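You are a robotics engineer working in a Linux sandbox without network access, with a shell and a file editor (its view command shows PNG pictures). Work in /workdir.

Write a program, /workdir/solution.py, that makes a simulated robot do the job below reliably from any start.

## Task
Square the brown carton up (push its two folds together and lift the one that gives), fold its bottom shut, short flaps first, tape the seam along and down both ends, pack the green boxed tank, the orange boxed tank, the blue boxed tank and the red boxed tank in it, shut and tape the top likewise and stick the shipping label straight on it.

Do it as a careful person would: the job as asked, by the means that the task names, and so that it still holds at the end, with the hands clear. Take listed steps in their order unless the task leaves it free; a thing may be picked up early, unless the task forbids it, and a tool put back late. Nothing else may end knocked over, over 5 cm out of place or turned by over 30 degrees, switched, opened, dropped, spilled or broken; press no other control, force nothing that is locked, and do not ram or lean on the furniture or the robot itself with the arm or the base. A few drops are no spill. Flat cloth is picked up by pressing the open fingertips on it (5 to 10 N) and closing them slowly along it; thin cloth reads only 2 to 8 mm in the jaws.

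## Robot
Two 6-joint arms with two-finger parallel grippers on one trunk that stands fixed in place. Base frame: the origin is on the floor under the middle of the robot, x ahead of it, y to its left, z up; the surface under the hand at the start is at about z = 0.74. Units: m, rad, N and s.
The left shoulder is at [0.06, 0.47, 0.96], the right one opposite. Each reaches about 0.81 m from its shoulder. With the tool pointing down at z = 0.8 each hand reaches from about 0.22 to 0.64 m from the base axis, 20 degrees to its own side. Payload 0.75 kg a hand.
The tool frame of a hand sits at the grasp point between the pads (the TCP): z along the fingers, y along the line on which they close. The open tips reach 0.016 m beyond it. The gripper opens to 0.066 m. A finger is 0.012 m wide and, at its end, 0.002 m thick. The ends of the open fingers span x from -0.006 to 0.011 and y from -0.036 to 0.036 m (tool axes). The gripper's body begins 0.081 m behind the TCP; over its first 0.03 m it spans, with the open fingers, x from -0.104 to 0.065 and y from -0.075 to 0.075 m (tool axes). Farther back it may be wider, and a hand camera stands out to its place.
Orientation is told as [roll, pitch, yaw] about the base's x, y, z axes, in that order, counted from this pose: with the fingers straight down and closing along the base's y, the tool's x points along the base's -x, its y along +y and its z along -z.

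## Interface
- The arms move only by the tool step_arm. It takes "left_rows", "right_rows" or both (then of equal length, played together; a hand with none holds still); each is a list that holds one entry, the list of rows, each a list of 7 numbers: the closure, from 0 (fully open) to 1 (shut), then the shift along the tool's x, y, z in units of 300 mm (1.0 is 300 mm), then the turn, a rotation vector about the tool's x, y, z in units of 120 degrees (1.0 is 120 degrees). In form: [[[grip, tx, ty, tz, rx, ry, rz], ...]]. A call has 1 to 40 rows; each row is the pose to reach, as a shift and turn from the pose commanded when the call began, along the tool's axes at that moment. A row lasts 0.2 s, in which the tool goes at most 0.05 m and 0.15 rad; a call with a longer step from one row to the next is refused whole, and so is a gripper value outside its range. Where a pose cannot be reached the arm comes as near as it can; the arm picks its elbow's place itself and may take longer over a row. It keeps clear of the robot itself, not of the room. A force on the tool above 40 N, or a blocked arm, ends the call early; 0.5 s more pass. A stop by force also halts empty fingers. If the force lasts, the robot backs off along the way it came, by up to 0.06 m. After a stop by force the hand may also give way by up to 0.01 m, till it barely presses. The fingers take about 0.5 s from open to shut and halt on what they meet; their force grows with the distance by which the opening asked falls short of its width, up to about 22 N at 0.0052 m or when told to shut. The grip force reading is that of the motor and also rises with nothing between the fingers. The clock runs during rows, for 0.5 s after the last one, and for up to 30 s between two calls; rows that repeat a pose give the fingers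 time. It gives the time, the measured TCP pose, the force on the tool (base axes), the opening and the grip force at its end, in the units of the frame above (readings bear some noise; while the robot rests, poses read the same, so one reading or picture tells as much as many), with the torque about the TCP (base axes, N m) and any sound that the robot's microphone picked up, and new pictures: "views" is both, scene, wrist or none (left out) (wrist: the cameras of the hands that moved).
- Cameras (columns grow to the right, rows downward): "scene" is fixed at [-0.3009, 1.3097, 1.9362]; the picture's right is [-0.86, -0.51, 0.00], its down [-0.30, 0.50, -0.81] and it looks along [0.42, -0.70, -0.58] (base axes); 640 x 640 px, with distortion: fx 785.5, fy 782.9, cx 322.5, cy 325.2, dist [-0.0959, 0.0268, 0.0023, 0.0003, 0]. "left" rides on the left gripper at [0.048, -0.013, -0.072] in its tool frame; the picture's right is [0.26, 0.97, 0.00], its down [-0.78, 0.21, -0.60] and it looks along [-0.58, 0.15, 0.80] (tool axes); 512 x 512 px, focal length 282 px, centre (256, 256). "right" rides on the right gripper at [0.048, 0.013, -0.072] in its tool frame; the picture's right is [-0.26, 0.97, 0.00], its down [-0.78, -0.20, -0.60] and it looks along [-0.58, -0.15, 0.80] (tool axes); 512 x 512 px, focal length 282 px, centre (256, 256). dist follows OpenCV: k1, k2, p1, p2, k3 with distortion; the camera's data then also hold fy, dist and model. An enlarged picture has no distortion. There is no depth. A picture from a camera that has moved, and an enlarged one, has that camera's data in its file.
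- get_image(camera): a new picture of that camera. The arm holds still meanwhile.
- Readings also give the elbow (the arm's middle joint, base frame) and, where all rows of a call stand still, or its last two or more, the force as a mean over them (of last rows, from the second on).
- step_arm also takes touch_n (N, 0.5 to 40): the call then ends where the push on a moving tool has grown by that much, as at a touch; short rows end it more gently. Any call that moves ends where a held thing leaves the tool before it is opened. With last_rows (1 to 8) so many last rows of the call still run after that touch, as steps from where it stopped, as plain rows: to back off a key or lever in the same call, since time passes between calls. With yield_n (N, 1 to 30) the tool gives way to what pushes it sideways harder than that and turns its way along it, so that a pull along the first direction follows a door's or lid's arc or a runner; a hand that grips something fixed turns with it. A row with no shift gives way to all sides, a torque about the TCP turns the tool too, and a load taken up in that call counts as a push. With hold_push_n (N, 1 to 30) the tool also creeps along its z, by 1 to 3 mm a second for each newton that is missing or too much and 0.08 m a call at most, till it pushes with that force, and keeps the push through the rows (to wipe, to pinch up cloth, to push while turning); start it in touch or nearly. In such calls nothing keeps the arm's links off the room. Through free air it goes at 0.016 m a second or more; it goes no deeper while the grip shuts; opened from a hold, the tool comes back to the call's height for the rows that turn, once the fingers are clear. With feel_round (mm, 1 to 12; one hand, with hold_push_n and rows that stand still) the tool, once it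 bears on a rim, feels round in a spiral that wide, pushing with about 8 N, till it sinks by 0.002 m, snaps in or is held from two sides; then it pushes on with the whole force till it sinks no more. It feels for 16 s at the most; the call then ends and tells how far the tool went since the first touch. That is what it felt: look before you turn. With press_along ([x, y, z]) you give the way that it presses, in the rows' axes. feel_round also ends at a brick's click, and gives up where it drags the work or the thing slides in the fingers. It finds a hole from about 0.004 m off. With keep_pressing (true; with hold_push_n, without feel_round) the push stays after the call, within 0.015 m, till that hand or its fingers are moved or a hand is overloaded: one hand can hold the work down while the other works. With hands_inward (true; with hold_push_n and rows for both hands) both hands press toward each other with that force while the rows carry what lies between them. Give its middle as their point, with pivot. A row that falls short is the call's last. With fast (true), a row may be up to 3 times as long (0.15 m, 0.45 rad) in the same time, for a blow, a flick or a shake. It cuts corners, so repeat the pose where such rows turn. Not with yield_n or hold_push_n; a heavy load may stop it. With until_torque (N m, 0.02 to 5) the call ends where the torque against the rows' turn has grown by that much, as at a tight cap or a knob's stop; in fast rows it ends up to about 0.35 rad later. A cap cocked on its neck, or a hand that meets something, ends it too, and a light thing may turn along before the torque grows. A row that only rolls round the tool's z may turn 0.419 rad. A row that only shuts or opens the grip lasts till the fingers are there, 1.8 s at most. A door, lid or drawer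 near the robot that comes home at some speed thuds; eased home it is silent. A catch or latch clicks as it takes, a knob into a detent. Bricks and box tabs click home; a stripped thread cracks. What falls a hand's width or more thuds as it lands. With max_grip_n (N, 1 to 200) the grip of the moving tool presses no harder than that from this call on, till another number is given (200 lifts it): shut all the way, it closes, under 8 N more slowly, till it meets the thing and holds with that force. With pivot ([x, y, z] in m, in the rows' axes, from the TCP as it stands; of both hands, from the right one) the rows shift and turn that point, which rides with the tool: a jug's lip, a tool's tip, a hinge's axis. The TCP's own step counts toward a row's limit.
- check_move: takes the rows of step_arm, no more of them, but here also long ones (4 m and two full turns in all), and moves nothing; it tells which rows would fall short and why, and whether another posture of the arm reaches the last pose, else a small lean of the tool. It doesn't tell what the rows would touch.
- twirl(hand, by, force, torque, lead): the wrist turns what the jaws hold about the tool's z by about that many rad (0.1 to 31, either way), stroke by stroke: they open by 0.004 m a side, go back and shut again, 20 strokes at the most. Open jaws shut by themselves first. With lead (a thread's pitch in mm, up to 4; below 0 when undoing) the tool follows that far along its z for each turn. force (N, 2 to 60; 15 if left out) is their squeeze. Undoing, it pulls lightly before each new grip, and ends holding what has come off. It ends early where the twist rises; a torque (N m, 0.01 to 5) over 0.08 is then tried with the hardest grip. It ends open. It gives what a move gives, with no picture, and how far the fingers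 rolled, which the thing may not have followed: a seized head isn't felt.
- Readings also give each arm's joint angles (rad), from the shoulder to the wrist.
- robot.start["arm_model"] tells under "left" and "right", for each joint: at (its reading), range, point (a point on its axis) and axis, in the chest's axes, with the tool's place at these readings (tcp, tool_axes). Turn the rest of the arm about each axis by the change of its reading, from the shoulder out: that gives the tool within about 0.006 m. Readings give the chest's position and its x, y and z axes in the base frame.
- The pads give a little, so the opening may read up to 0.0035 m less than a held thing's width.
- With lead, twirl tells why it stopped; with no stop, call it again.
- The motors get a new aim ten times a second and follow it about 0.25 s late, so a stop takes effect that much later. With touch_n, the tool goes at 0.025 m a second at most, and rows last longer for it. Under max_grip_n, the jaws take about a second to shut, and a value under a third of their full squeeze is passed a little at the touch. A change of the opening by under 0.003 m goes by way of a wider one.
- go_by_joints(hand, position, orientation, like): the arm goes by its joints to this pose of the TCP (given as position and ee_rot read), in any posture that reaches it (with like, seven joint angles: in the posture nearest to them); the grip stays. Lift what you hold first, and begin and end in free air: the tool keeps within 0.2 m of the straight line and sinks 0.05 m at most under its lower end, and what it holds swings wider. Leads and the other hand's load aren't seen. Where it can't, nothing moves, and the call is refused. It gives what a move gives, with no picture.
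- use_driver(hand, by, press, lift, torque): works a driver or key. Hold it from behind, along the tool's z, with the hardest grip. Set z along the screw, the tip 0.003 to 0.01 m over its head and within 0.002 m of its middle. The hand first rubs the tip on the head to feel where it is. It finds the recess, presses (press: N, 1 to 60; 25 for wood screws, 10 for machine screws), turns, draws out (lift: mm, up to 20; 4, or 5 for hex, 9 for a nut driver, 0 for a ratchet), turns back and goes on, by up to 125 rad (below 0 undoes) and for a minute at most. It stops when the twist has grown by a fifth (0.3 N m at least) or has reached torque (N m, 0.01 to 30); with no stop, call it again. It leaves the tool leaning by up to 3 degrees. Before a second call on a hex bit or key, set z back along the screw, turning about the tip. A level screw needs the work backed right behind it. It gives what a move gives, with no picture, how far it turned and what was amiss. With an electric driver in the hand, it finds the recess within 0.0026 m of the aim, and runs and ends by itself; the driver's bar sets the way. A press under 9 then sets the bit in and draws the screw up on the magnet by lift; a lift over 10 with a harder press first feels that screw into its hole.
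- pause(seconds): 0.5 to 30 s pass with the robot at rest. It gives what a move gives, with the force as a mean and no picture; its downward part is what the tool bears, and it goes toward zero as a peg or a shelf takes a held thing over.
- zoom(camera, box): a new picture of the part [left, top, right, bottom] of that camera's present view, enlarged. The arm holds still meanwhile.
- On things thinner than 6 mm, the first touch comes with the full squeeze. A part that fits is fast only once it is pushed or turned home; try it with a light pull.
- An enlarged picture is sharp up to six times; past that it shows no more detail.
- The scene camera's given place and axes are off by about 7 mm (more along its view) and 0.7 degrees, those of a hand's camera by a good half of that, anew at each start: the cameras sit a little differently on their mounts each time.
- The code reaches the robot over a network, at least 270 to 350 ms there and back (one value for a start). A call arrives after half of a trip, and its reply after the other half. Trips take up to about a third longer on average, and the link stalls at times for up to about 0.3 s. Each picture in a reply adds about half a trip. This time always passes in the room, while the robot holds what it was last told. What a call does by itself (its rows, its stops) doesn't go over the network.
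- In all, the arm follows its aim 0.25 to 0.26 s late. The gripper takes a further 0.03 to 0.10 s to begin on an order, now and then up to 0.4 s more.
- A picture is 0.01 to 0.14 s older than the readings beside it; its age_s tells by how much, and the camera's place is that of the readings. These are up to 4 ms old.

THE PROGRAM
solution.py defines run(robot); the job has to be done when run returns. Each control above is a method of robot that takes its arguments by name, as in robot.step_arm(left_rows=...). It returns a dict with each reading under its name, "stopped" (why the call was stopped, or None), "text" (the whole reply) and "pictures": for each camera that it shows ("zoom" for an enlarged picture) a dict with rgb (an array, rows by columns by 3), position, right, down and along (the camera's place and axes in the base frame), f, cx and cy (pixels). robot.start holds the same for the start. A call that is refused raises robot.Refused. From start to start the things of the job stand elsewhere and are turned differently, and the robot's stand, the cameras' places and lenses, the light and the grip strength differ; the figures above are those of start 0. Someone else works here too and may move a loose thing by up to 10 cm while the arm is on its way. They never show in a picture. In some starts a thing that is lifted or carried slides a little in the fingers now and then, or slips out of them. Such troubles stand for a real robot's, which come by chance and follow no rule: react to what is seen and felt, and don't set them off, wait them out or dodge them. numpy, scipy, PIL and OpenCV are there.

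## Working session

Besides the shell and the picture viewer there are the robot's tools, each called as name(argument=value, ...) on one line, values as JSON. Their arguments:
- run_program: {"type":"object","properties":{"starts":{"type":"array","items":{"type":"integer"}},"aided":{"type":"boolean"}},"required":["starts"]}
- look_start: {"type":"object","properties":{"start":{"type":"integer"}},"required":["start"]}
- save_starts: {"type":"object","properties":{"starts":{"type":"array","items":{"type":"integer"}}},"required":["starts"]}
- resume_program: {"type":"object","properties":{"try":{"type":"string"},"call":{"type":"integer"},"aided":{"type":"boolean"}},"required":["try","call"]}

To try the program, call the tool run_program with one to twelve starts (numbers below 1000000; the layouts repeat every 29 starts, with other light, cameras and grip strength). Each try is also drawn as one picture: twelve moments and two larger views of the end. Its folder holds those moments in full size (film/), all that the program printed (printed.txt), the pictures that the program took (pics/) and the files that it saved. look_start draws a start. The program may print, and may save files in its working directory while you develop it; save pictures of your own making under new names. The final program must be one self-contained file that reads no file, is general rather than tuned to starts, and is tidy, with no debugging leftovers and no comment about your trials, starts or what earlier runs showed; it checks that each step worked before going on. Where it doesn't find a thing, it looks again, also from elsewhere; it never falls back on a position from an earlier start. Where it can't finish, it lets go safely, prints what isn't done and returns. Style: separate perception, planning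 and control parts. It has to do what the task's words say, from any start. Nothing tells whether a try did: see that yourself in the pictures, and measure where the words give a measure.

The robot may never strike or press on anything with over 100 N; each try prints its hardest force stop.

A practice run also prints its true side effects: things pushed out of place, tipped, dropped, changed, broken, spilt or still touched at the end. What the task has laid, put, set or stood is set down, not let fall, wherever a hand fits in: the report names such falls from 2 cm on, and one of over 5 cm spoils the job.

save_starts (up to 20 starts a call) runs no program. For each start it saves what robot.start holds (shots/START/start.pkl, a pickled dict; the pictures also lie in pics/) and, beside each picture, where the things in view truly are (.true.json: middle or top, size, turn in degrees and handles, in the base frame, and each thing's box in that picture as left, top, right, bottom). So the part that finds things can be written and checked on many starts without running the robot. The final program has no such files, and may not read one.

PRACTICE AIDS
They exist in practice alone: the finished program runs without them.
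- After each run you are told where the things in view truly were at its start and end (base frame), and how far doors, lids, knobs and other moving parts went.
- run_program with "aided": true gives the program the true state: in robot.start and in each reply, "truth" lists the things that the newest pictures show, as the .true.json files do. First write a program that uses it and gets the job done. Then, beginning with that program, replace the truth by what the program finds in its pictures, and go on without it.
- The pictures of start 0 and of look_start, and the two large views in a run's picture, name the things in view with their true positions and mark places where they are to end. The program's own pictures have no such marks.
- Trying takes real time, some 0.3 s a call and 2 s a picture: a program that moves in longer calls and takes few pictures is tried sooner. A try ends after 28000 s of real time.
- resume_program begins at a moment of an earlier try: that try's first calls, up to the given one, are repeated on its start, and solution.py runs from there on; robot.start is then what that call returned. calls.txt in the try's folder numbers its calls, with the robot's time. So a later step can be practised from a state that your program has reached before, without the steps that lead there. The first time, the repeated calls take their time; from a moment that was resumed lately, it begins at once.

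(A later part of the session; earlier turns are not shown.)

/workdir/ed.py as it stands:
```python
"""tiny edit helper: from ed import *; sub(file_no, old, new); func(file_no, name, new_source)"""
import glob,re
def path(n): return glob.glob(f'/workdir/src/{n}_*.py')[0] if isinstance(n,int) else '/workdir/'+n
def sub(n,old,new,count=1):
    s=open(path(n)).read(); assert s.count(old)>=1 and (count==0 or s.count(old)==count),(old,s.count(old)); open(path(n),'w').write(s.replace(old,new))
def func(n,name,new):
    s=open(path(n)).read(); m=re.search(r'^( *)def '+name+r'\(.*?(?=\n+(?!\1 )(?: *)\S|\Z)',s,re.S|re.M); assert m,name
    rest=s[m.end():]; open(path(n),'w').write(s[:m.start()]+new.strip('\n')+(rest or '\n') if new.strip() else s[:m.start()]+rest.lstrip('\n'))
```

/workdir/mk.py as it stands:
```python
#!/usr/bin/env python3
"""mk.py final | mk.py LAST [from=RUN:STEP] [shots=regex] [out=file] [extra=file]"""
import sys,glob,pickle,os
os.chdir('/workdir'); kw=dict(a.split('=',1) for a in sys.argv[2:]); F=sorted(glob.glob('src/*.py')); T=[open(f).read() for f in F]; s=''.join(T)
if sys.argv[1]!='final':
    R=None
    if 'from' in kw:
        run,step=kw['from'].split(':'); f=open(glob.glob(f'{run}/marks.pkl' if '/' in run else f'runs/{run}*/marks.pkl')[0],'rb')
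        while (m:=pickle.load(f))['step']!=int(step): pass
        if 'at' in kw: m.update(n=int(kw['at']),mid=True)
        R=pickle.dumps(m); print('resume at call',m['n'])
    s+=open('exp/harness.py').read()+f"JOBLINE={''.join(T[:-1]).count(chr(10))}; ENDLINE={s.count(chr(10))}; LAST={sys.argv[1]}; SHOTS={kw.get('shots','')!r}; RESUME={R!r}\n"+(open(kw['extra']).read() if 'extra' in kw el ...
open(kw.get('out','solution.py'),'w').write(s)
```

```bash
cd /workdir && ls && wc -l src/* sim/* mk.py loc.py v.py ed.py && cat src/1_geometry.py src/2_things.py
```

```text
camview.py
dry.py
ed.py
exp
last.sh
loc.py
mk.py
mk.sh
mont.py
old
pics
runs
shots
show_truth.py
sim
solution.py
src
start0
v.py
viz.py
   203 src/1_geometry.py
    92 src/2_things.py
   295 src/3_perception.py
   125 src/4_travel.py
   242 src/5_plans.py
   285 src/6_control.py
   493 src/7_job.py
   115 sim/cal.pkl
    49 sim/fake.py
     0 sim/layouts.json
    18 sim/mklayouts.py
   205 sim/replica.py
    13 mk.py
    20 loc.py
    59 v.py
     8 ed.py
  2222 total
import re
from itertools import product

import cv2
import numpy as np
from scipy.optimize import least_squares
from scipy.spatial.distance import cdist
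from scipy.spatial.transform import Rotation

# ======================================================================
# Geometry
# ======================================================================

EX, EY, EZ = np.eye(3)
DEG = np.pi / 180


def unit(v):
    v = np.asarray(v, float)
    return v / np.linalg.norm(v)


def turn(vector):
    """Rotation matrix of a rotation vector."""
    return cv2.Rodrigues(np.asarray(vector, float))[0]


def turn_vector(matrix):
    return Rotation.from_matrix(matrix).as_rotvec()


def pose(position=(0, 0, 0), rotation=None):
    out = np.eye(4)
    out[:3, 3] = position
    if rotation is not None:
        out[:3, :3] = rotation
    return out


def inverse(frame):
    return pose(-frame[:3, :3].T @ frame[:3, 3], frame[:3, :3].T)


def apply(frame, points):
    return np.asarray(points, float) @ frame[:3, :3].T + frame[:3, 3]


def shifted(frame, offset):
    return pose(frame[:3, 3] + offset, frame[:3, :3])


def about(point, vector):
    """The motion that turns by a rotation vector about a point."""
    point, rotation = np.asarray(point, float), turn(vector)
    return pose(point - rotation @ point, rotation)


def axes(z, x=None, y=None):
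    """Rotation with the given z axis, and its x or y axis as near as may be to the given one."""
    z = unit(z)
    if x is None:
        x = np.cross(y, z)
    x = unit(np.asarray(x, float) - z * (z @ x))
    return np.c_[x, np.cross(z, x), z]


def blend(a, b, share):
    step = turn_vector(a[:3, :3].T @ b[:3, :3])
    return pose(a[:3, 3] + share * (b[:3, 3] - a[:3, 3]), a[:3, :3] @ turn(share * step))


def apart(a, b):
    """Distance and angle between two poses."""
    return (np.linalg.norm(a[:3, 3] - b[:3, 3]),
            np.linalg.norm(turn_vector(a[:3, :3].T @ b[:3, :3])))


def wrap(angle, period=2 * np.pi):
    return (angle + period / 2) % period - period / 2


def heading(azimuth, dip=0.0):
    """Unit vector with this azimuth that points `dip` below the horizon."""
    return np.array([np.cos(azimuth) * np.cos(dip), np.sin(azimuth) * np.cos(dip), -np.sin(dip)])


def pointing(azimuth, dip, roll=0):
    """Rotation whose z axis has this azimuth and dip; at roll 0 its x axis is the lower side. In degrees."""
    return axes(heading(azimuth * DEG, dip * DEG), x=heading(azimuth * DEG, (dip + 90) * DEG)) @ turn(EZ * roll * DEG)


def sin(degrees):
    return np.sin(degrees * DEG)


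def cos(degrees):
    return np.cos(degrees * DEG)


def yaw_of(frame):
    return np.arctan2(frame[1, 0], frame[0, 0])


def offset_of(frame):
    return np.r_[frame[:3, 3], turn_vector(frame[:3, :3])]


# ======================================================================
# Arm kinematics
# ======================================================================

HANDS = ("left", "right")
OTHER = {"left": "right", "right": "left"}
SIDE = {"left": 1, "right": -1}
SHOULDER = {"left": np.array([0.06, 0.47, 0.96]), "right": np.array([0.06, -0.47, 0.96])}
UPPER_ARM, ELBOW_BEND, FOREARM, HAND_LENGTH = 0.30585, 0.19596, 0.3, 0.1997
JOINT_LOW = np.array([-3.054, -1.815, 0.2, -3.054, -1.832, -3.054])
JOINT_HIGH = np.array([3.054, 1.221, 3.106, 3.054, 2.199, 3.054])
JOINT_SIGN = {"left": np.array([-1, 1, 1, -1, 1, -1]), "right": np.ones(6)}
JOINT_AXIS = (EZ, EY, EY, EZ, EY, EZ)
LINK = (np.zeros(3), UPPER_ARM * np.array([np.sin(ELBOW_BEND), 0, np.cos(ELBOW_BEND)]),
        FOREARM * EZ, np.zeros(3), np.zeros(3), HAND_LENGTH * EZ)
CAMERA_MOUNT = {"left": pose([0.0485, -0.013, -0.0725], turn([-0.5437, -0.418, 1.265])),
                "right": pose([0.0482, 0.013, -0.072], turn([-0.4476, -0.5825, 1.76]))}
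FULL_OPENING = 0.066
TIP = np.array([0.003, 0, 0.016])          # between the fingertips, in the tool frame
TIP_EDGE = np.array([0.005, 0, 0])         # from there to their edge on the camera's side


def tip_at(place, rotation, edge=0):
    """The tool pose that has the fingertips, or their edge on one side, at a place."""
    return pose(np.asarray(place) - rotation @ (TIP + edge * TIP_EDGE), rotation)


def joints_from_reading(hand, angles):
    return np.delete(np.asarray(angles, float), 2) * JOINT_SIGN[hand]


def joints_to_reading(hand, q):
    return np.insert(q * JOINT_SIGN[hand], 2, 0.0).tolist()


def link_frames(hand, q):
    """Frames of the six links, each at its joint, and that of the tool."""
    position, rotation, frames = SHOULDER[hand], np.eye(3), []
    for angle, axis, link in zip(q, JOINT_AXIS, LINK):
        rotation = rotation @ turn(axis * angle)
        frames.append(pose(position, rotation))
        position = position + rotation @ link
    return frames + [pose(position, rotation)]


def forward(hand, q):
    return link_frames(hand, q)[-1]


def postures(hand, tool):
    """Both wrist postures for a tool pose, and the reach that is left over (below 0: too far)."""
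    wrist = tool[:3, 3] - HAND_LENGTH * tool[:3, 2] - SHOULDER[hand]
    distance = np.linalg.norm(wrist)
    bend = np.arccos(np.clip((distance ** 2 - UPPER_ARM ** 2 - FOREARM ** 2) / (2 * UPPER_ARM * FOREARM), -1, 1))
    lean = np.arctan2(np.hypot(wrist[0], wrist[1]), wrist[2])
    lean -= np.arctan2(FOREARM * np.sin(bend), UPPER_ARM + FOREARM * np.cos(bend))
    arm = [np.arctan2(wrist[1], wrist[0]), lean - ELBOW_BEND, bend + ELBOW_BEND]
    r = (turn(EZ * arm[0]) @ turn(EY * (arm[1] + arm[2]))).T @ tool[:3, :3]
    roll, pitch, spin = np.arctan2(r[1, 2], r[0, 2]), np.arccos(np.clip(r[2, 2], -1, 1)), np.arctan2(r[2, 1], -r[2, 0])
    both = [np.array(arm + [roll, pitch, spin]), np.array(arm + [wrap(roll + np.pi), -pitch, wrap(spin + np.pi)])]
    return both, UPPER_ARM + FOREARM - distance


def nearest_posture(hand, tool, near):
    """Joint angles for a tool pose that continue from `near`; they may lie out of range."""
    both, spare = postures(hand, tool)
    both = [near + wrap(q - near) for q in both]
    return min(both, key=lambda q: np.abs(q - near).sum()), spare


def joint_room(q):
    return min((q - JOINT_LOW).min(), (JOINT_HIGH - q).min())


def follow(hand, q, tools):
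    """Joint angles along a path of tool poses from q on, and the least room (rad) that they leave."""
    trail, room = [], np.inf
    for a, b in zip(tools[:1] + tools, tools):
        count = int(max(np.divide(apart(a, b), (0.04, 0.2)))) + 1
        for k in range(count):
            after, spare = nearest_posture(hand, blend(a, b, (k + 1) / count), q)
            room = min(room, joint_room(after), 10 * spare, 0.9 - np.abs(after - q).max())
            q = after
            trail.append(q)
    return trail, room


TOOL_DOWN = np.diag([-1.0, 1.0, -1.0])


def rotation_from_reading(rpy):
    return Rotation.from_euler("xyz", rpy).as_matrix() @ TOOL_DOWN


def rotation_to_reading(rotation):
    return Rotation.from_matrix(rotation @ TOOL_DOWN).as_euler("xyz").tolist()


# ======================================================================
# The things of the job, as lists of (paint, corners of a convex part)
# ======================================================================

TABLE = 0.74
LONG, SHORT, FLAP, BOARD = 0.25, 0.16, 0.08, 0.003    # the carton's inner sides, its flaps, its thickness
LONG_HINGE, SHORT_HINGE = 0.0505, 0.047               # from the middle of the walls
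OUTSIDE = np.array([SHORT / 2, LONG / 2, LONG_HINGE]) + BOARD    # half the size of the shut carton
TANK = np.array([0.115, 0.052, 0.042])
TANK_PAINTS = ("green", "orange", "blue", "red")
LABEL = np.array([0.114, 0.076])
LABEL_HEIGHT = 0.075                                  # on its feeder
GUN_HEIGHT = 0.029                                    # of its middle, as it lies
ROLL, ROLL_RADIUS = np.array([0.031, 0.009, 0]), 0.0535
ROLLER, ROLLER_RADIUS = np.array([0.141, -0.05, 0]), 0.012
GUN_MASS, GUN_CENTRE = 0.33, np.array([0.02, -0.01, 0])
EXTENTS = {"gun": [((-0.04, -0.065, -0.03), (0.155, 0.063, 0.028)), ((-0.155, -0.03, -0.03), (-0.03, -0.007, 0.015))],
           "label": [((-0.057, -0.06, -0.075), (0.086, 0.06, 0.002))], **dict.fromkeys(TANK_PAINTS, [(-TANK / 2, TANK / 2)])}
GUN_SPHERES = np.array([[0.031, 0.009, 0, 0.06], [0.137, -0.043, 0, 0.032], [0.095, -0.025, 0, 0.035],
                        [-0.09, -0.018, 0, 0.02], [-0.135, -0.018, 0, 0.02]])
TANK_SPHERES = np.array([[x, 0, 0, 0.037] for x in (-0.038, 0, 0.038)])
LABEL_SPHERES = np.array([[-0.025, 0, 0, 0.045], [0.025, 0, -0.015, 0.05]])


def box(low, high):
    return np.array([[x, y, z] for x in (low[0], high[0]) for y in (low[1], high[1]) for z in (low[2], high[2])], float)


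def drum(centre, radius, heights):
    return np.array([centre + radius * heading(angle) + z * EZ for angle in np.arange(32) * np.pi / 16 for z in heights])


def carton_parts(form):
    """The carton about its middle: y along the seam, z up its tube.

    form: the skew of the short walls, then the angles of the upper and of the lower flaps, each in the
    order +x, +y, -x, -y; a flap is open at 0 and shut at a right angle.
    """
    across, parts = heading(form[0]), []
    sides = [(across * SHORT / 2, EY, LONG, LONG_HINGE), (EY * LONG / 2, -across, SHORT, SHORT_HINGE)]
    sides += [(-middle, -along, length, hinge) for middle, along, length, hinge in sides]
    for k, (middle, along, length, hinge) in enumerate(sides):
        wall = pose(middle, axes(EZ, y=along))
        parts.append(apply(wall, box((0, -length / 2, -hinge), (BOARD, length / 2, hinge))))
        for end, angle in ((1, form[1 + k]), (-1, form[5 + k])):
            flap = box((0, BOARD - length / 2, 0), (BOARD, length / 2 - BOARD, end * FLAP))
            parts.append(apply(wall @ pose(end * hinge * EZ, turn(-end * angle * EY)), flap))
    return [("card", corners) for corners in parts]


def lying_parts(form):
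    """The carton on a long wall, opened by the angle form[0]: x along its tube, y to the lower fold, z up."""
    middle = SHORT / 2 * np.array([0, -np.cos(form[0]), np.sin(form[0])]) + BOARD * EZ
    frame = pose(middle, axes(EX, x=EZ))
    return [(paint, apply(frame, corners)) for paint, corners in carton_parts(np.r_[90 * DEG - form[0], np.zeros(8)])]


def tank_parts(paint):
    """The model of a boxed tank's upper face, about the middle of the box."""
    return lambda form: [(paint, box(TANK * (-0.5, -0.5, 0.5), TANK / 2))]


def gun_parts(form):
    """The tape gun: x from the handle to the roller, z along the roller."""
    handle = np.vstack([box((-0.1535, -0.0295 + cut, -0.011 - cut), (-0.031, -0.0075 - cut, 0.011 + cut)) for cut in (0, 0.004)])
    return [("plastic", handle), ("tape", drum(ROLL, ROLL_RADIUS, (-0.024, 0.024))), ("plastic", drum(ROLL, 0.0365, (0.025,)))]


def label_parts(form):
    """The label about its middle: x away from its free end, z out of its face."""
    return [("white", box((*-LABEL / 2, 0), (*LABEL / 2, 0)))]


def feeder_parts(form):
    """The label with the rim of its feeder."""
    rims = [((-0.025, side * 0.042, 0), (0.08, side * 0.055, 0)) for side in (-1, 1)] + [((0.062, -0.05, 0), (0.08, 0.05, 0))]
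    return label_parts(form) + [("feeder", box(*rim)) for rim in rims]


def finger_parts(opening, length):
    """So much of both fingers' ends, in the tool frame."""
    tip = box((-0.0016, -0.0006, 0.0169), (0.0083, 0.0004, 0.0169))
    root = tip + length * box((-0.338, 0.088, -1), (0.208, 0.413, -1))
    return [("dark", (np.vstack([tip, root]) + EY * opening / 2) * (1, side, 1)) for side in (-1, 1)]


def flat_parts(form):
    """The upper face of the flat carton."""
    parts = [corners for _, corners in lying_parts([2 * DEG])]
    return [("lit card", corners[4:]) for corners in parts[:3] + parts[9:]]
```

```bash
cd /workdir && cat src/4_travel.py src/6_control.py
```

```text
# ======================================================================
# Planning: free travel
# ======================================================================

TRAVEL_MARGIN = 0.025
NO_SPHERES = np.full((1, 3), 9.0), 0
TRAVEL_WEIGHT = np.array([0.5, 0.5, 0.4, 0.15, 0.2, 0.1])   # m that the hand's parts go for each rad


def block(low, high, frame=np.eye(4)):
    """An obstacle: the box between two corners given in a frame."""
    return inverse(frame @ pose(np.add(low, high) / 2)), np.abs(np.subtract(high, low)) / 2


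def hand_spheres(hand, opening):
    """Spheres (x, y, z, radius in the tool frame) that cover a hand."""
    fingers = [(0.002, side * (opening / 2 + out), z, radius) for side in (-1, 1)
               for out, z, radius in ((0.002, 0.008, 0.01), (0.007, -0.015, 0.016), (0.012, -0.048, 0.028))]
    rail = [(0, y, -0.084, 0.026) for y in (-0.055, -0.02, 0.02, 0.055)]
    camera = (0.053, 0.015 if hand == "right" else -0.015, -0.08, 0.02)
    return np.array(fingers + rail + [camera, (0, 0, -0.135, 0.044), (-0.08, 0, -0.115, 0.038), (0, 0, -0.195, 0.046)])


def arm_spheres(hand, qs, on_tool):
    """Centres of the spheres that cover an arm, for each row of joint angles, and their radii."""
    position, rotation, joints = np.tile(SHOULDER[hand], (len(qs), 1)), np.eye(3), []
    for angles, axis, link in zip(np.transpose(qs), JOINT_AXIS, LINK):
        rotation = rotation @ Rotation.from_rotvec(np.outer(angles, axis)).as_matrix()
        position = position + rotation @ link
        joints.append(position)
    forearm = np.linspace(joints[1], joints[2], 6, endpoint=False, axis=1)
    tool = position[:, None] + on_tool[:, :3] @ rotation.transpose(0, 2, 1)
    return np.concatenate([forearm, tool], axis=1), np.r_[np.full(6, 0.04), on_tool[:, 3]]


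def gaps_to(centres, radii, blocks, spheres=NO_SPHERES):
    """For each placing of an arm, its distance from each block and from a cluster of spheres."""
    gaps = [np.linalg.norm(np.maximum(np.abs(apply(back, centres)) - half, 0), axis=2) for back, half in blocks]
    gaps.append((cdist(centres.reshape(-1, 3), spheres[0]) - spheres[1]).min(axis=1).reshape(centres.shape[:2]))
    return (np.array(gaps) - radii).min(axis=2).T


def joint_line(a, b, step):
    return np.linspace(a, b, int(np.linalg.norm((b - a) * TRAVEL_WEIGHT) / step) + 2)


def joint_path(hand, corners):
    return [forward(hand, q) for a, b in zip(corners, corners[1:]) for q in joint_line(a, b, 0.015)[1:]]


def plan_travel(start, end, gaps):
    """Corners of a short path in joint space along which `gaps` stay wide, or None."""
    ends = np.array([start, end])
    at_ends = gaps(ends)

    def free(qs):
        away = cdist(qs * TRAVEL_WEIGHT, ends * TRAVEL_WEIGHT)
        needed = np.minimum((at_ends - 0.004 + 0.15 * away[:, :, None]).min(axis=1), TRAVEL_MARGIN)
        return (gaps(qs) >= needed).all(axis=1)

    def joined(a, b):
        return free(joint_line(a, b, 0.015)).all()

    if joined(start, end):
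        return ends
    random = np.random.default_rng(0)
    for spread in (0.1, 0.15, 0.25):
        nodes = start + random.choice([0, 0.25, 0.5, 0.75, 1], (250, 1)) * (end - start)
        nodes += random.normal(size=nodes.shape) * random.uniform(0, spread, (250, 1)) / np.maximum(TRAVEL_WEIGHT, 0.25)
        nodes = np.clip(nodes, JOINT_LOW + 0.1, JOINT_HIGH - 0.1)
        nodes = nodes[free(nodes) & (nodes[:, 4] >= min(0.3, *ends[:, 4]))]
        firsts = np.array([start] + [node for node in nodes if joined(start, node)])
        seconds = np.array([end] + [node for node in nodes if joined(node, end)])
        a, b = firsts * TRAVEL_WEIGHT, seconds * TRAVEL_WEIGHT
        lengths = cdist(a, a[:1]) + cdist(a, b) + cdist(b[:1], b)
        order = np.argsort(lengths, axis=None)
        for pair in order[np.unique(np.geomspace(1, len(order), 600).astype(int)) - 1]:
            first, second = firsts[pair // len(b)], seconds[pair % len(b)]
            if joined(first, second):
                return tighten([start, first, second, end], joined)
    return None


def tighten(corners, joined):
    """Pull a path taut, as far as its corners stay joined."""
    for _ in range(2):
        corners = corners[:1] + [q for a, b in zip(corners, corners[1:]) for q in ((a + b) / 2, b)]
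        for share in (1, 0.5, 1, 0.5, 0.25, 0.5):
            for k in range(1, len(corners) - 1):
                moved = corners[k] + share * ((corners[k - 1] + corners[k + 1]) / 2 - corners[k])
                if joined(corners[k - 1], moved) and joined(moved, corners[k + 1]):
                    corners[k] = moved
    return corners


def furniture(edge):
    """What the arms keep out of: the table that begins at `edge`, the robot's stand, the wall and the leaning leaflet."""
    return [block((0.1, -1, 0.6), (1, 1, TABLE)), block((-0.2, -0.38, 0.6), (0.19, 0.38, 0.83)),
            block((edge + 0.555, -1, 0.6), (1, 1, 1.6)), block((edge + 0.345, -0.05, TABLE), (1, 0.6, 0.8)),
            block((edge + 0.38, -0.05, TABLE), (1, 0.6, 0.9)), block((edge + 0.43, -0.05, TABLE), (1, 0.6, 1.005))]


def comfort(hand, tools):
    """How far (rad) a path stays from the joints' ends, from full stretch and from a straight wrist."""
    trail, room = follow(hand, postures(hand, tools[0])[0][0], list(tools))
    return min(room, min(q[4] for q in trail) - 0.1)


def clearance(hand, tools, opening, blocks, beside=NO_SPHERES):
    qs = [postures(hand, tool)[0][0] for tool in tools]
    return gaps_to(*arm_spheres(hand, qs, hand_spheres(hand, opening)), blocks, beside).min()


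def vantage(hand, target, view, blocks, beside):
    """A tool pose from which the hand's camera sees a target, about as wished: azimuth, dip, distance and spin."""
    mount, random = CAMERA_MOUNT[hand], np.random.default_rng(0)
    for k in range(400):
        azimuth, dip, distance, spin = view + random.normal(size=4) * (20, 8, 0.04, 25) * k / 100
        rotation = pointing(azimuth, dip, spin) @ axes(mount[:3, :3] @ (0, -0.35, 1), x=EX).T
        tool = pose(target - distance * heading(azimuth * DEG, dip * DEG) - rotation @ mount[:3, 3], rotation)
        if comfort(hand, [tool]) > 0.15 and clearance(hand, [tool], FULL_OPENING, blocks, beside) > 0.025:
            return tool
    return None


# ======================================================================
# Control: the arms
# ======================================================================

STIFFNESS = np.array([62, 240, 210, 78, 37, 12.0])               # N m / rad
SAG_STIFFNESS = np.array([43, 380, 330, 60, 150, 30])            # the same, against the arm's own weight
FRICTION_PLAY = np.array([0.003, 0.011, 0.009, 0.001, 0.0, 0.003])  # rad by which friction holds a joint back
LINK_MASSES = ((1, 0.79, (0.02, 0, 0.2)), (2, 0.73, (0, 0, 0.186)), (5, 0.72, (-0.008, 0, 0.1)))
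ROW_TIME, ROW_SHIFT, ROW_TURN, ROW_JOINT, CALL_ROWS = 0.2, 0.0495, 0.148, 0.3, 40


class Trouble(Exception):
    """A step can't be done."""


def joint_torques(frames, point, force, last=5):
    """Joint torques caused by a force at a point of link `last`."""
    torques = np.zeros(6)
    for j in range(last + 1):
        torques[j] = np.cross(point - frames[j][:3, 3], force) @ (frames[j][:3, :3] @ JOINT_AXIS[j])
    return torques


class Arm:
    """One arm: what it reads, where it truly is, and what to command to get it somewhere."""

    def __init__(self, hand, reply):
        self.hand = hand
        self.zero = np.zeros(6)             # true minus read joint angles
        self.mount = CAMERA_MOUNT[hand]
        self.gain = np.ones(3)              # undoes the colour cast of its camera
        self.play = FRICTION_PLAY.copy()
        self.side = np.zeros(6)             # the way each joint moved last
        self.trim = np.zeros(6)             # learnt correction of the command
        self.load = (0.0, np.zeros(3))      # mass held and its centre in the tool frame
        self.cargo = np.zeros((0, 4))       # spheres that cover what it holds
        self.push = np.zeros(3)             # force that the tool is to exert
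        self.opening = FULL_OPENING
        self.read(reply)
        self.aim = self.q.copy()
        self.command = forward(hand, self.reading)
        self.unsure = True                  # the commanded pose is only an estimate

    def read(self, reply):
        self.reading = joints_from_reading(self.hand, reply[self.hand + "_joint angles"])
        self.width = reply[self.hand + "_width"]
        self.force = np.array(reply[self.hand + "_ft_force"])

    def recalibrate(self, zero, mount):
        self.aim, self.zero, self.mount = self.aim + zero - self.zero, zero, mount

    def carry(self, grip=np.eye(4), spheres=np.zeros((0, 4)), mass=0.0, centre=np.zeros(3)):
        """Note what the hand holds; `grip` is the tool's pose in that thing's frame."""
        self.load = mass, apply(inverse(grip), centre)
        self.cargo = np.c_[apply(inverse(grip), spheres[:, :3]), spheres[:, 3]]

    @property
    def q(self):
        return self.reading + self.zero

    @property
    def tool(self):
        return forward(self.hand, self.q)

    @property
    def goal(self):
        return forward(self.hand, self.aim)

    @property
    def tip(self):
        return apply(self.tool, TIP)

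    def spheres(self, qs):
        return arm_spheres(self.hand, qs, np.vstack([hand_spheres(self.hand, self.width), self.cargo]))

    def command_for(self, q, side, push):
        frames = link_frames(self.hand, q)
        own = sum(joint_torques(frames, apply(frames[link], centre), -9.81 * mass * EZ, link)
                  for link, mass, centre in LINK_MASSES)
        outer = joint_torques(frames, apply(frames[-1], self.load[1]), 9.81 * self.load[0] * EZ)
        outer += joint_torques(frames, frames[-1][:3, 3], push)
        return forward(self.hand, q - self.zero - own / SAG_STIFFNESS + outer / STIFFNESS + side * self.play + self.trim)

    def rows_for(self, tools, push):
        """(joint aim, friction side, command) for each wanted tool pose."""
        q, side, rows = self.aim, self.side, []
        for tool in tools:
            after, spare = nearest_posture(self.hand, tool, q)
            if spare < -0.004 or joint_room(after) < 0:
                raise Trouble(f"the {self.hand} hand can't reach where it has to go")
            side = np.clip(side + (after - q) / 0.002, -1, 1)
            q = after
            rows.append((q, side, self.command_for(q, side, push)))
        return rows

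    def encode(self, rows):
        back, closure = inverse(self.command), float(1 - self.opening / FULL_OPENING)
        steps = [back @ command for _, _, command in rows]
        return [[closure, *(step[:3, 3] / 0.3).tolist(), *(turn_vector(step[:3, :3]) / (120 * DEG)).tolist()]
                for step in steps]

    def arrive(self, aim, side, command):
        """Note a reached row; with the wrist nearly straight the robot may have chosen its other posture."""
        self.aim, self.side, self.command = nearest_posture(self.hand, forward(self.hand, aim), self.q)[0], side, command

    def cut_short(self, rows, why):
        """Take over the commanded pose that the robot has set after a call that ended early."""
        corners = [self.command] + [command for _, _, command in rows]
        self.command = here = forward(self.hand, self.reading)
        if "left the tool" in why:
            self.command = self.command_for(self.q, np.zeros(6), self.push / 2)
        elif "row's line" in why:
            line = [blend(a, b, share) for a, b in zip(corners, corners[1:]) for share in np.linspace(0, 1, 11)]
            self.command = min(line, key=lambda command: np.linalg.norm(command[:3, 3] - here[:3, 3]))
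        self.aim, self.unsure = self.q, True


class Rig:
    """Both arms and the cameras."""

    def __init__(self, robot):
        self.robot = robot
        self.arms = {hand: Arm(hand, robot.start) for hand in HANDS}
        self.slips = 0
        self.sounds = ""

    def __getitem__(self, hand):
        return self.arms[hand]

    def take(self, reply):
        for arm in self.arms.values():
            arm.read(reply)
        self.sounds += str(reply.get("heard") or "")
        return reply

    def wait(self, seconds):
        self.take(self.robot.pause(seconds=seconds))

    def beside(self, hand):
        other = self[OTHER[hand]]
        centres, radii = other.spheres([other.q])
        return centres[0], radii

    def picture(self, hand):
        return Picture(self.robot.get_image(camera=hand)["pictures"][hand], self[hand], self.beside(hand))

    def set_jaws(self, **openings):
        if any(self[hand].opening != width for hand, width in openings.items()):
            self.move({}, opening=openings)

    def jump(self, hand, tool, like=None):
        """Go by the joints; afterwards the commanded pose is known exactly."""
        arm = self[hand]
        q = postures(hand, tool)[0][0] if like is None else nearest_posture(hand, tool, like)[0]
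        arm.trim, arm.push = np.zeros(6), np.zeros(3)
        side = np.clip(arm.side + (q - arm.aim) / 0.002, -1, 1)
        command = arm.command_for(q, side, arm.push)
        self.take(self.robot.go_by_joints(hand=hand, position=command[:3, 3].tolist(),
                                          orientation=rotation_to_reading(command[:3, :3]),
                                          like=joints_to_reading(hand, q)))
        arm.aim, arm.side, arm.command, arm.unsure = q, side, command, False

    def sync(self, *hands):
        """In free air, make sure of the commanded poses."""
        for arm in map(self.arms.get, hands):
            if arm.unsure:
                self.jump(arm.hand, arm.goal, like=arm.aim)

    def travel(self, hand, tool, blocks, **options):
        """Take a hand to a pose round the blocks and the other arm."""
        self.sync(hand)
        arm, beside = self[hand], self.beside(hand)
        both, spare = postures(hand, tool)
        corners = None if spare < -0.004 else plan_travel(arm.aim, both[0], lambda qs: gaps_to(*arm.spheres(qs), blocks, beside))
        if corners is None:
            raise Trouble(f"there is no free way for the {hand} hand")
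        self.move({hand: joint_path(hand, corners)}, **{"speed": 0.24, "spin": 0.72, "push": {hand: 0 * EZ}, **options})

    def move(self, paths, speed=0.2, spin=0.65, opening=None, push=None, rest=0, **options):
        """Lead the hands through their lists of tool poses, in step. Returns why it stopped, or None."""
        paths = {hand: [path] if isinstance(path, np.ndarray) else list(path) for hand, path in paths.items()}
        for hand, width in (opening or {}).items():
            self[hand].opening = width
            paths.setdefault(hand, [self[hand].goal] * max(map(len, paths.values()), default=1))
        tools = sample_paths({hand: [self[hand].goal] + path for hand, path in paths.items()}, speed, spin)
        rows = {}
        for hand, path in tools.items():
            arm = self[hand]
            wanted = np.asarray((push or {}).get(hand, arm.push), float)
            rows[hand] = arm.rows_for(path, wanted)
            rows[hand] += rows[hand][-1:] * rest
            arm.push = wanted
        return self.play(rows, options)

    def split(self, rows):
        """Cut rows that are longer than the robot takes."""
        out = {hand: [] for hand in rows}
        last = {hand: (self[hand].aim, None, self[hand].command) for hand in rows}
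        for step in zip(*rows.values()):
            step = dict(zip(rows, step))
            gaps = np.array([(*apart(last[hand][2], row[2]), np.abs(row[0] - last[hand][0]).max()) for hand, row in step.items()])
            parts = int((gaps / [ROW_SHIFT, ROW_TURN, ROW_JOINT]).max()) + 1
            for hand, (q, side, command) in step.items():
                before, _, commanded = last[hand]
                out[hand] += [(before + share * (q - before), side, blend(commanded, command, share))
                              for share in np.linspace(0, 1, parts + 1)[1:]]
            last = step
        return out

    def play(self, rows, options):
        """Send rows, call by call. A slip of what is held is noted, and the rows go on."""
        while any(rows.values()):
            rows = self.split(rows)
            part = {hand: all_rows[:CALL_ROWS] for hand, all_rows in rows.items()}
            arguments = {hand + "_rows": [self[hand].encode(some)] for hand, some in part.items()}
            reply = self.take(self.robot.step_arm(**arguments, **options))
            stopped, done = reply["stopped"], CALL_ROWS
            for hand, some in part.items():
                if stopped or "out of reach" in reply["text"]:
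                    self[hand].cut_short(some, stopped or "")
                else:
                    self[hand].arrive(*some[-1])
            if "out of reach" in reply["text"]:
                raise Trouble("a hand can't reach where it has to go")
            if stopped and "left the tool" in stopped:
                self.slips += 1
                done = int(re.search(r"row (\d+)|$", stopped).group(1) or CALL_ROWS)
            elif stopped and "touch_n" in options:
                return stopped
            elif stopped:
                raise Trouble(stopped)
            rows = {hand: all_rows[done:] or all_rows[-1:] * bool(stopped) for hand, all_rows in rows.items()}
        return None

    def push(self, forces, rest=2):
        self.move({hand: self[hand].goal for hand in forces}, push=forces, rest=rest)

    def shift(self, offsets, **options):
        self.move({hand: shifted(self[hand].goal, offset) for hand, offset in offsets.items()}, **options)

    def squeeze(self, force):
        """Let the robot itself press both hands toward each other."""
        still = {hand + "_rows": [[[1 - arm.opening / FULL_OPENING, 0, 0, 0, 0, 0, 0]] * 14] for hand, arm in self.arms.items()}
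        self.take(self.robot.step_arm(**still, hold_push_n=force, hands_inward=True))
        for arm in self.arms.values():
            arm.unsure = True

    def feel(self, hands, way, most, step=0.0015, lag=0.002, point=TIP):
        """Step along `way` till each hand's point is held up; returns where that is, for those that met something."""
        met = {}
        for _ in range(int(most / step)):
            self.shift({hand: step * way for hand in hands if hand not in met})
            for arm in map(self.arms.get, hands):
                if (apply(arm.goal, point) - apply(arm.tool, point)) @ way > lag:
                    met.setdefault(arm.hand, apply(arm.tool, point))
            if len(met) == len(hands):
                break
        return met

    def settle(self, *hands, within=0.0012, tries=3):
        """In free air, bring the hands onto their goals by the readings."""
        for _ in range(tries):
            off = [hand for hand in hands if apart(self[hand].tool, self[hand].goal)[0] > within]
            if not off:
                return
            for arm in map(self.arms.get, off):
                short = arm.aim - arm.q
                arm.trim = arm.trim + short
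                arm.side = np.where(np.abs(short) > 0.002, np.sign(short), arm.side)
            self.move({hand: self[hand].goal for hand in off})


def sample_paths(paths, speed, spin):
    """One pose a row for each hand, at an even pace along paths with equally many corners."""
    times = [0.0]
    for k in range(1, len(next(iter(paths.values())))):
        gaps = np.array([apart(path[k - 1], path[k]) for path in paths.values()])
        times.append(times[-1] + (gaps / [speed, spin]).max() + 1e-6)
    count = int(np.ceil(times[-1] / ROW_TIME))
    places = np.interp(np.linspace(0, times[-1], count + 1)[1:], times, np.arange(len(times)))
    legs = np.minimum(places.astype(int), len(times) - 2)
    return {hand: [blend(path[k], path[k + 1], place - k) for k, place in zip(legs, places)]
            for hand, path in paths.items()}
```

```bash
cd /workdir && cat src/5_plans.py
```

```text
# ======================================================================
# Planning: the hands' poses on the things (angles in degrees)
# ======================================================================

WORK_SPOT = (0.42, -0.04, 138)     # x, y and the seam's azimuth at which both hands reach all flaps
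TURN_SPOT = (0.405, -0.05, 168)
PACK_SPOT = (0.405, -0.015, 175)
AT_FOLDS = (0.135, -0.297)        # y just outside the folds of the flat carton
PARKED = {hand: forward(hand, np.array([10 * side, -20, 100, 0, 90, 0]) * DEG) for hand, side in SIDE.items()}


def spot(place, height):
    x, y, azimuth = place
    return pose((x, y, height), turn(EZ * (azimuth - 90) * DEG))


def best_of(plan, *choices):
    """The best plan over all combinations of choices; `plan` gives its merit first."""
    return max((plan(*choice) for choice in product(*choices)), key=lambda option: option[0])[1:]


def paths(steps):
    """From a list of poses by hand to lists by hand."""
    return {hand: [step[hand] for step in steps] for hand in steps[0]}


def inward(to_left, force):
    return {hand: -side * force * to_left for hand, side in SIDE.items()}


def on_flat(frame, ys, zs, right_dip=80):
    """Both hands steep on the middle line of the lying carton, with the inner edges of their tips at these y and z."""
    return {"left": frame @ tip_at((0, ys[0], zs[0]), pointing(-90, 72, 180), 1),
            "right": frame @ tip_at((0, ys[1], zs[1]), pointing(90, right_dip), -1)}


def lifting_fold(frame, heights, angle, slack=0.0):
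    """The left hand stops the lower fold while the right one has the other fold raised to this angle."""
    y, z = -0.118 - slack - 0.163 * cos(angle) - BOARD * sin(angle), 0.161 * sin(angle) - 0.004
    return on_flat(frame, (0.135, y), (heights[0], heights[1] + z), 76)


def diagonal(angle):
    """Length of the line between the two folds of the carton opened so far, and its angle with a long wall."""
    along, across = LONG + SHORT * cos(angle), SHORT * sin(angle)
    return np.hypot(along, across), np.arctan2(across, along) / DEG


def cradles(frame, middle, angle, slope, dips, gaps, backs=(0, 0)):
    """Each hand has one fold between its open fingertips; the line between the folds has this middle and slope."""
    span, inner = diagonal(angle)
    tools = {}
    for (hand, side), dip, gap, back in zip(SIDE.items(), dips, gaps, backs):
        upper, lower = (angle - inner + slope, inner - slope)[::side]
        over, under = np.tan(min(89, upper + dip) * DEG), np.tan(max(0, lower - dip) * DEG)
        fold = middle + side * (span / 2 + BOARD + back) * np.array([0, cos(slope), -sin(slope)])
        rotation, depth = pointing(-90 * side, dip, -90 * side), gap / (over + under)
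        upward = rotation[:, 1] * np.sign(rotation[2, 1])
        tools[hand] = frame @ tip_at(fold + depth * rotation[:, 2] + (gap / 2 - depth * under) * upward, rotation)
    return tools


def lying_cradles(frame, angle, backs=(0, 0)):
    span, inner = diagonal(angle)
    middle = np.array([0, 0.13 - span / 2 * cos(inner), 0.001 + span / 2 * sin(inner)])
    return cradles(frame, middle, angle, inner, (58, 70), (FULL_OPENING,) * 2, backs)


def rocked_cradles(frame, angle, dip, gaps):
    """The carton rests on its lower corner with both folds at one height."""
    return cradles(frame, np.array([0, -0.08, 0.008 + LONG * sin(diagonal(angle)[1])]), angle, 0, (dip, dip), gaps)


def rolled_cradles(middle, angle, roll, back=0.0):
    """The carton hangs by its folds, rolled about the line between them, which is the y axis of `middle`."""
    dips = 15 * cos(roll) + np.array([-0.6, 1]) * (angle / 2 - diagonal(angle)[1]) * sin(roll)
    tools = cradles(middle @ about(0 * EZ, roll * DEG * EY), 0 * EZ, angle, 0, dips, (FULL_OPENING,) * 2, (back, back))
    return {hand: tool @ about(TIP, -EY * 20 * DEG * sin(roll)) for hand, tool in tools.items()}


def roomy_place(frame, edge, blocks):
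    """Where near its present place the flat carton leaves most room for the fingers at its folds."""
    rim = [(x, y, 0.003) for x in np.linspace(-0.13, 0.13, 9) for y in (0.128, 0.05, -0.288)]
    fingers = [apply(tool, corners[8::4]) for tool in on_flat(np.eye(4), AT_FOLDS, (0, 0)).values()
               for length in (0, 0.02, 0.04) for _, corners in finger_parts(FULL_OPENING, length)]
    points = np.vstack([rim, *fingers])
    options = np.array([(x, frame[1, 3] + y, yaw) for x in np.arange(max(edge + 0.09, 0.4), 0.49, 0.01)
                        for y in np.arange(-0.08, 0.061, 0.005) for yaw in (-0.1, -0.05, 0, 0.05, 0.1)])
    places = [pose((x, y, TABLE), turn(yaw * EZ)) for x, y, yaw in options]
    gaps = gaps_to(np.vstack([apply(place, points) for place in places])[:, None], 0, blocks).min(axis=1).reshape(len(places), -1)
    lack = np.maximum(0.012 - gaps, 0)
    cost = 8 * lack[:, :len(rim)].max(axis=1) + 0.1 * lack.sum(axis=1) + np.abs(options - (0.44, frame[1, 3], 0)) @ (0.05, 0.02, 0.04)
    return places[cost.argmin()]


def on_wall(frame, hold, out=0.0, rise=0.0):
    """Both fingertips on a wall of the standing carton; hold: the wall's azimuth, the hand's dip and its lean to the side."""
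    azimuth, dip, lean = hold
    normal = heading(azimuth * DEG)
    rotation = turn(normal * lean * DEG) @ pointing(azimuth + 180, dip)
    return frame @ tip_at(normal * (OUTSIDE + out) + (0.008 + rise) * EZ, rotation, -1)


def plan_shift(start, end, blocks):
    """The two hands' holds on opposite walls with which the carton is best slid between two places."""
    def one(hand, *hold):
        tools = [on_wall(blend(start, end, share), hold, out) for share, out in ((0, 0.02), (0, 0), (0.5, 0), (1, 0), (1, 0.02))]
        return min(comfort(hand, tools), 10 * clearance(hand, tools, FULL_OPENING, blocks), 0.15) - 0.001 * (abs(hold[2]) - hold[1]), hold

    def both(azimuth):
        merits, holds = zip(*(max(one(hand, azimuth + 90 - 90 * side, dip, lean) for dip in (20, 32, 44) for lean in range(-60, 61, 20))
                              for hand, side in SIDE.items()))
        return min(merits), *holds
    return dict(zip(HANDS, best_of(both, (0, 90))))


def on_short_flaps(rim, angle, lift=0.0):
    """The fingertips on the two short flaps, bent so far. The right hand comes from the side where its flap faces away."""
    tools = {}
    for hand, side in SIDE.items():
        radius, rotation, off = np.interp(angle, (45, 126), (0.055, 0.046)), pointing(-90 * side, 48), 0.0055 + lift
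        if faces_away(rim) and side < 0:
            radius, rotation = 0.056, pointing(0, np.interp(angle, (0, 85), (62, 78)))
        place = (0.002, side * (LONG / 2 - radius * sin(angle) + off * cos(angle)), radius * cos(angle) + off * sin(angle))
        tools[hand] = rim @ tip_at(place, rotation)
    return tools


def faces_away(rim):
    return rim[0, 1] < -0.3


def over_seam(rim, x, z, dip=78):
    """The right hand steep over the middle of the carton."""
    return rim @ tip_at((x, 0, z), pointing(0, dip))


def by_long_flap(hand, rim, x, z, dip):
    """A hand reaching in flat over the long wall on its own side."""
    side = SIDE[hand]
    return rim @ tip_at((side * x, 0.05 if side > 0 else -0.02, z), pointing(190 if side > 0 else 22, dip, 180), -1)


def on_long_edge(hand, rim, angle, lift=0.0):
    """The underside of the shut fingers bears on the edge of a long flap that is bent so far."""
    return by_long_flap(hand, rim, 0.062 - 0.074 * sin(angle), np.interp(angle, (10, 40, 50), (0.001, 0.001, 0.0065))
                        + 0.081 * cos(angle) + lift, np.interp(angle, (0, 40, 90), (6, 10, 21)))


def on_long_face(rim, angle, lift=0.0):
    """The left fingertips on the face of their long flap."""
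    off = 0.004 + lift
    return by_long_flap("left", rim, SHORT / 2 - 0.05 * sin(angle) + off * cos(angle), 0.0035 + 0.05 * cos(angle) + off * sin(angle), 32)


def holding_down(top, x, y, z, dip=60, azimuth=-90):
    """The left fingertips on the shut carton."""
    return top @ tip_at((x, y, z), pointing(azimuth, dip), 1)


GUN_NECK = np.array([-0.04, -0.0185, -0.013])     # where the fingertips hold the handle


def gun_rotation(azimuth, handle):
    """The upright gun, set to run along an azimuth with its handle so far above that direction."""
    ahead = heading(azimuth * DEG)
    return axes(np.cross(EZ, ahead), x=-(cos(handle) * ahead + sin(handle) * EZ))


def gun_on(top, y, z, handle):
    """The gun with its roller in the plane of the seam."""
    rotation = gun_rotation(90, handle)
    return top @ pose((0, y, z) - rotation @ ROLLER, rotation)


def gun_raising(lying, swivel):
    """Poses of the gun as it is swivelled, tipped and rolled upright, its nose on the table, so that it doesn't sag in the jaws."""
    hull = np.vstack([drum(ROLLER, ROLLER_RADIUS, (-0.029, 0.027)), drum(ROLL, ROLL_RADIUS, (-0.026, 0.025)),
                      box((-0.041, -0.034, -0.029), (0, 0.021, -0.027))])
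    swivelled = shifted(lying @ about(ROLLER, swivel * DEG * EZ), 0.012 * EY)
    tipped, upright = swivelled @ about(GUN_NECK, 14 * DEG * EY), pose(rotation=gun_rotation(180, 80))
    poses = [swivelled]
    for share in np.linspace(0, 1, 11):
        rotation = blend(tipped, upright, share)[:3, :3]
        frame = pose(apply(swivelled, GUN_NECK) - rotation @ GUN_NECK + share * np.array([0.6 - lying[0, 3], 0.06, 0]) / 2, rotation)
        frame[2, 3] += TABLE + 0.001 - apply(frame, hull)[:, 2].min() + 0.2 * max(0, share - 0.65)
        poses.append(frame)
    return poses


def plan_gun_grasp(lying):
    """The grip, the hand's way down to the handle and the gun's way up, such that the wrist can follow."""
    def plan(dip, cant, skew, swivel):
        grip, raising = tip_at(GUN_NECK, pointing(0, dip, 180)), gun_raising(lying, skew + swivel)
        tool = lying @ about(GUN_NECK * (1, 1, 0), np.array([cant, 0, skew]) * DEG) @ grip
        descent = [shifted(tool, 0.055 * EZ), tool]
        ease = comfort("right", descent + [frame @ grip for frame in raising])
        return min(ease, 0.1) - np.abs([dip - 56, cant, skew, swivel]) @ (0.002, 0.004, 0.003, 0.0005), grip, descent, raising
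    return best_of(plan, (56, 60, 52), (0, -4, 4), (0, -6, -12, -18), (0, -12))


def tank_grip(lean=28, skew=0):
    """The tool in a tank's frame: leaning along it, so that the hand fits between the long flaps."""
    return tip_at((0.027, 0, TANK[2] / 2 - 0.016), pointing(skew, 90 - lean))


def plan_tank_grasp(tank, blocks):
    """The tank's frame, turned the way in which the left hand takes it best, and the grip."""
    def merit(frame, lean, skew):
        tools = [shifted(frame @ tank_grip(lean, skew), z * EZ) for z in (0.07, 0)]
        return (min(comfort("left", tools), 0.2) + 10 * min(clearance("left", tools, FULL_OPENING, blocks), 0.005)
                - 0.006 * (abs(lean - 28) + abs(skew)))
    options = [(tank @ pose(rotation=turn(half * np.pi * EZ)), lean, skew)
               for half in (0, 1) for lean in (28, 22, 16, 34) for skew in (0, -8, 8, -15, 15)]
    frame, lean, skew = max(options, key=lambda option: merit(*option))
    return frame @ tank_grip(lean, skew), tank_grip(lean)


def tank_in(carton, y, height):
    """A tank across the upright carton, so high over its floor."""
    return carton @ pose((-0.01, y, TANK[2] / 2 - SHORT_HINGE + height), turn(np.pi * EZ))


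def pinch(label, x, z, pitch, swing):
    """The right jaws at the free end of a label, one over the other."""
    return label @ pose((x, 0, z), turn(EY * pitch * DEG)) @ tip_at(np.zeros(3), pointing(swing, 0, -90))


def label_place(top):
    return top @ pose((-0.0415, 0, 0), turn(EZ * 90 * DEG))


def plan_pinch(label, place, blocks):
    """The swing and pitch with which the right hand both takes the label and lays it best."""
    def merit(swing, pitch):
        taking = [pinch(label, x, z, pitch, swing) for x, z in ((-0.075, 0), (-0.045, 0), (-0.06, 0.1))]
        laying = [pinch(place, -0.04, z, tilt, swing) for z, tilt in ((0.09, 15), (0.007, 28))]
        return (min(comfort("right", taking), comfort("right", laying), 0.2) - 0.004 * (pitch - 25) - 0.001 * abs(swing + 35)
                + 10 * min(clearance("right", taking[:2], 0.016, blocks), 0.008))
    return max(((swing, pitch) for swing in range(-65, 11, 10) for pitch in (25, 30, 35, 40)), key=lambda option: merit(*option))
```

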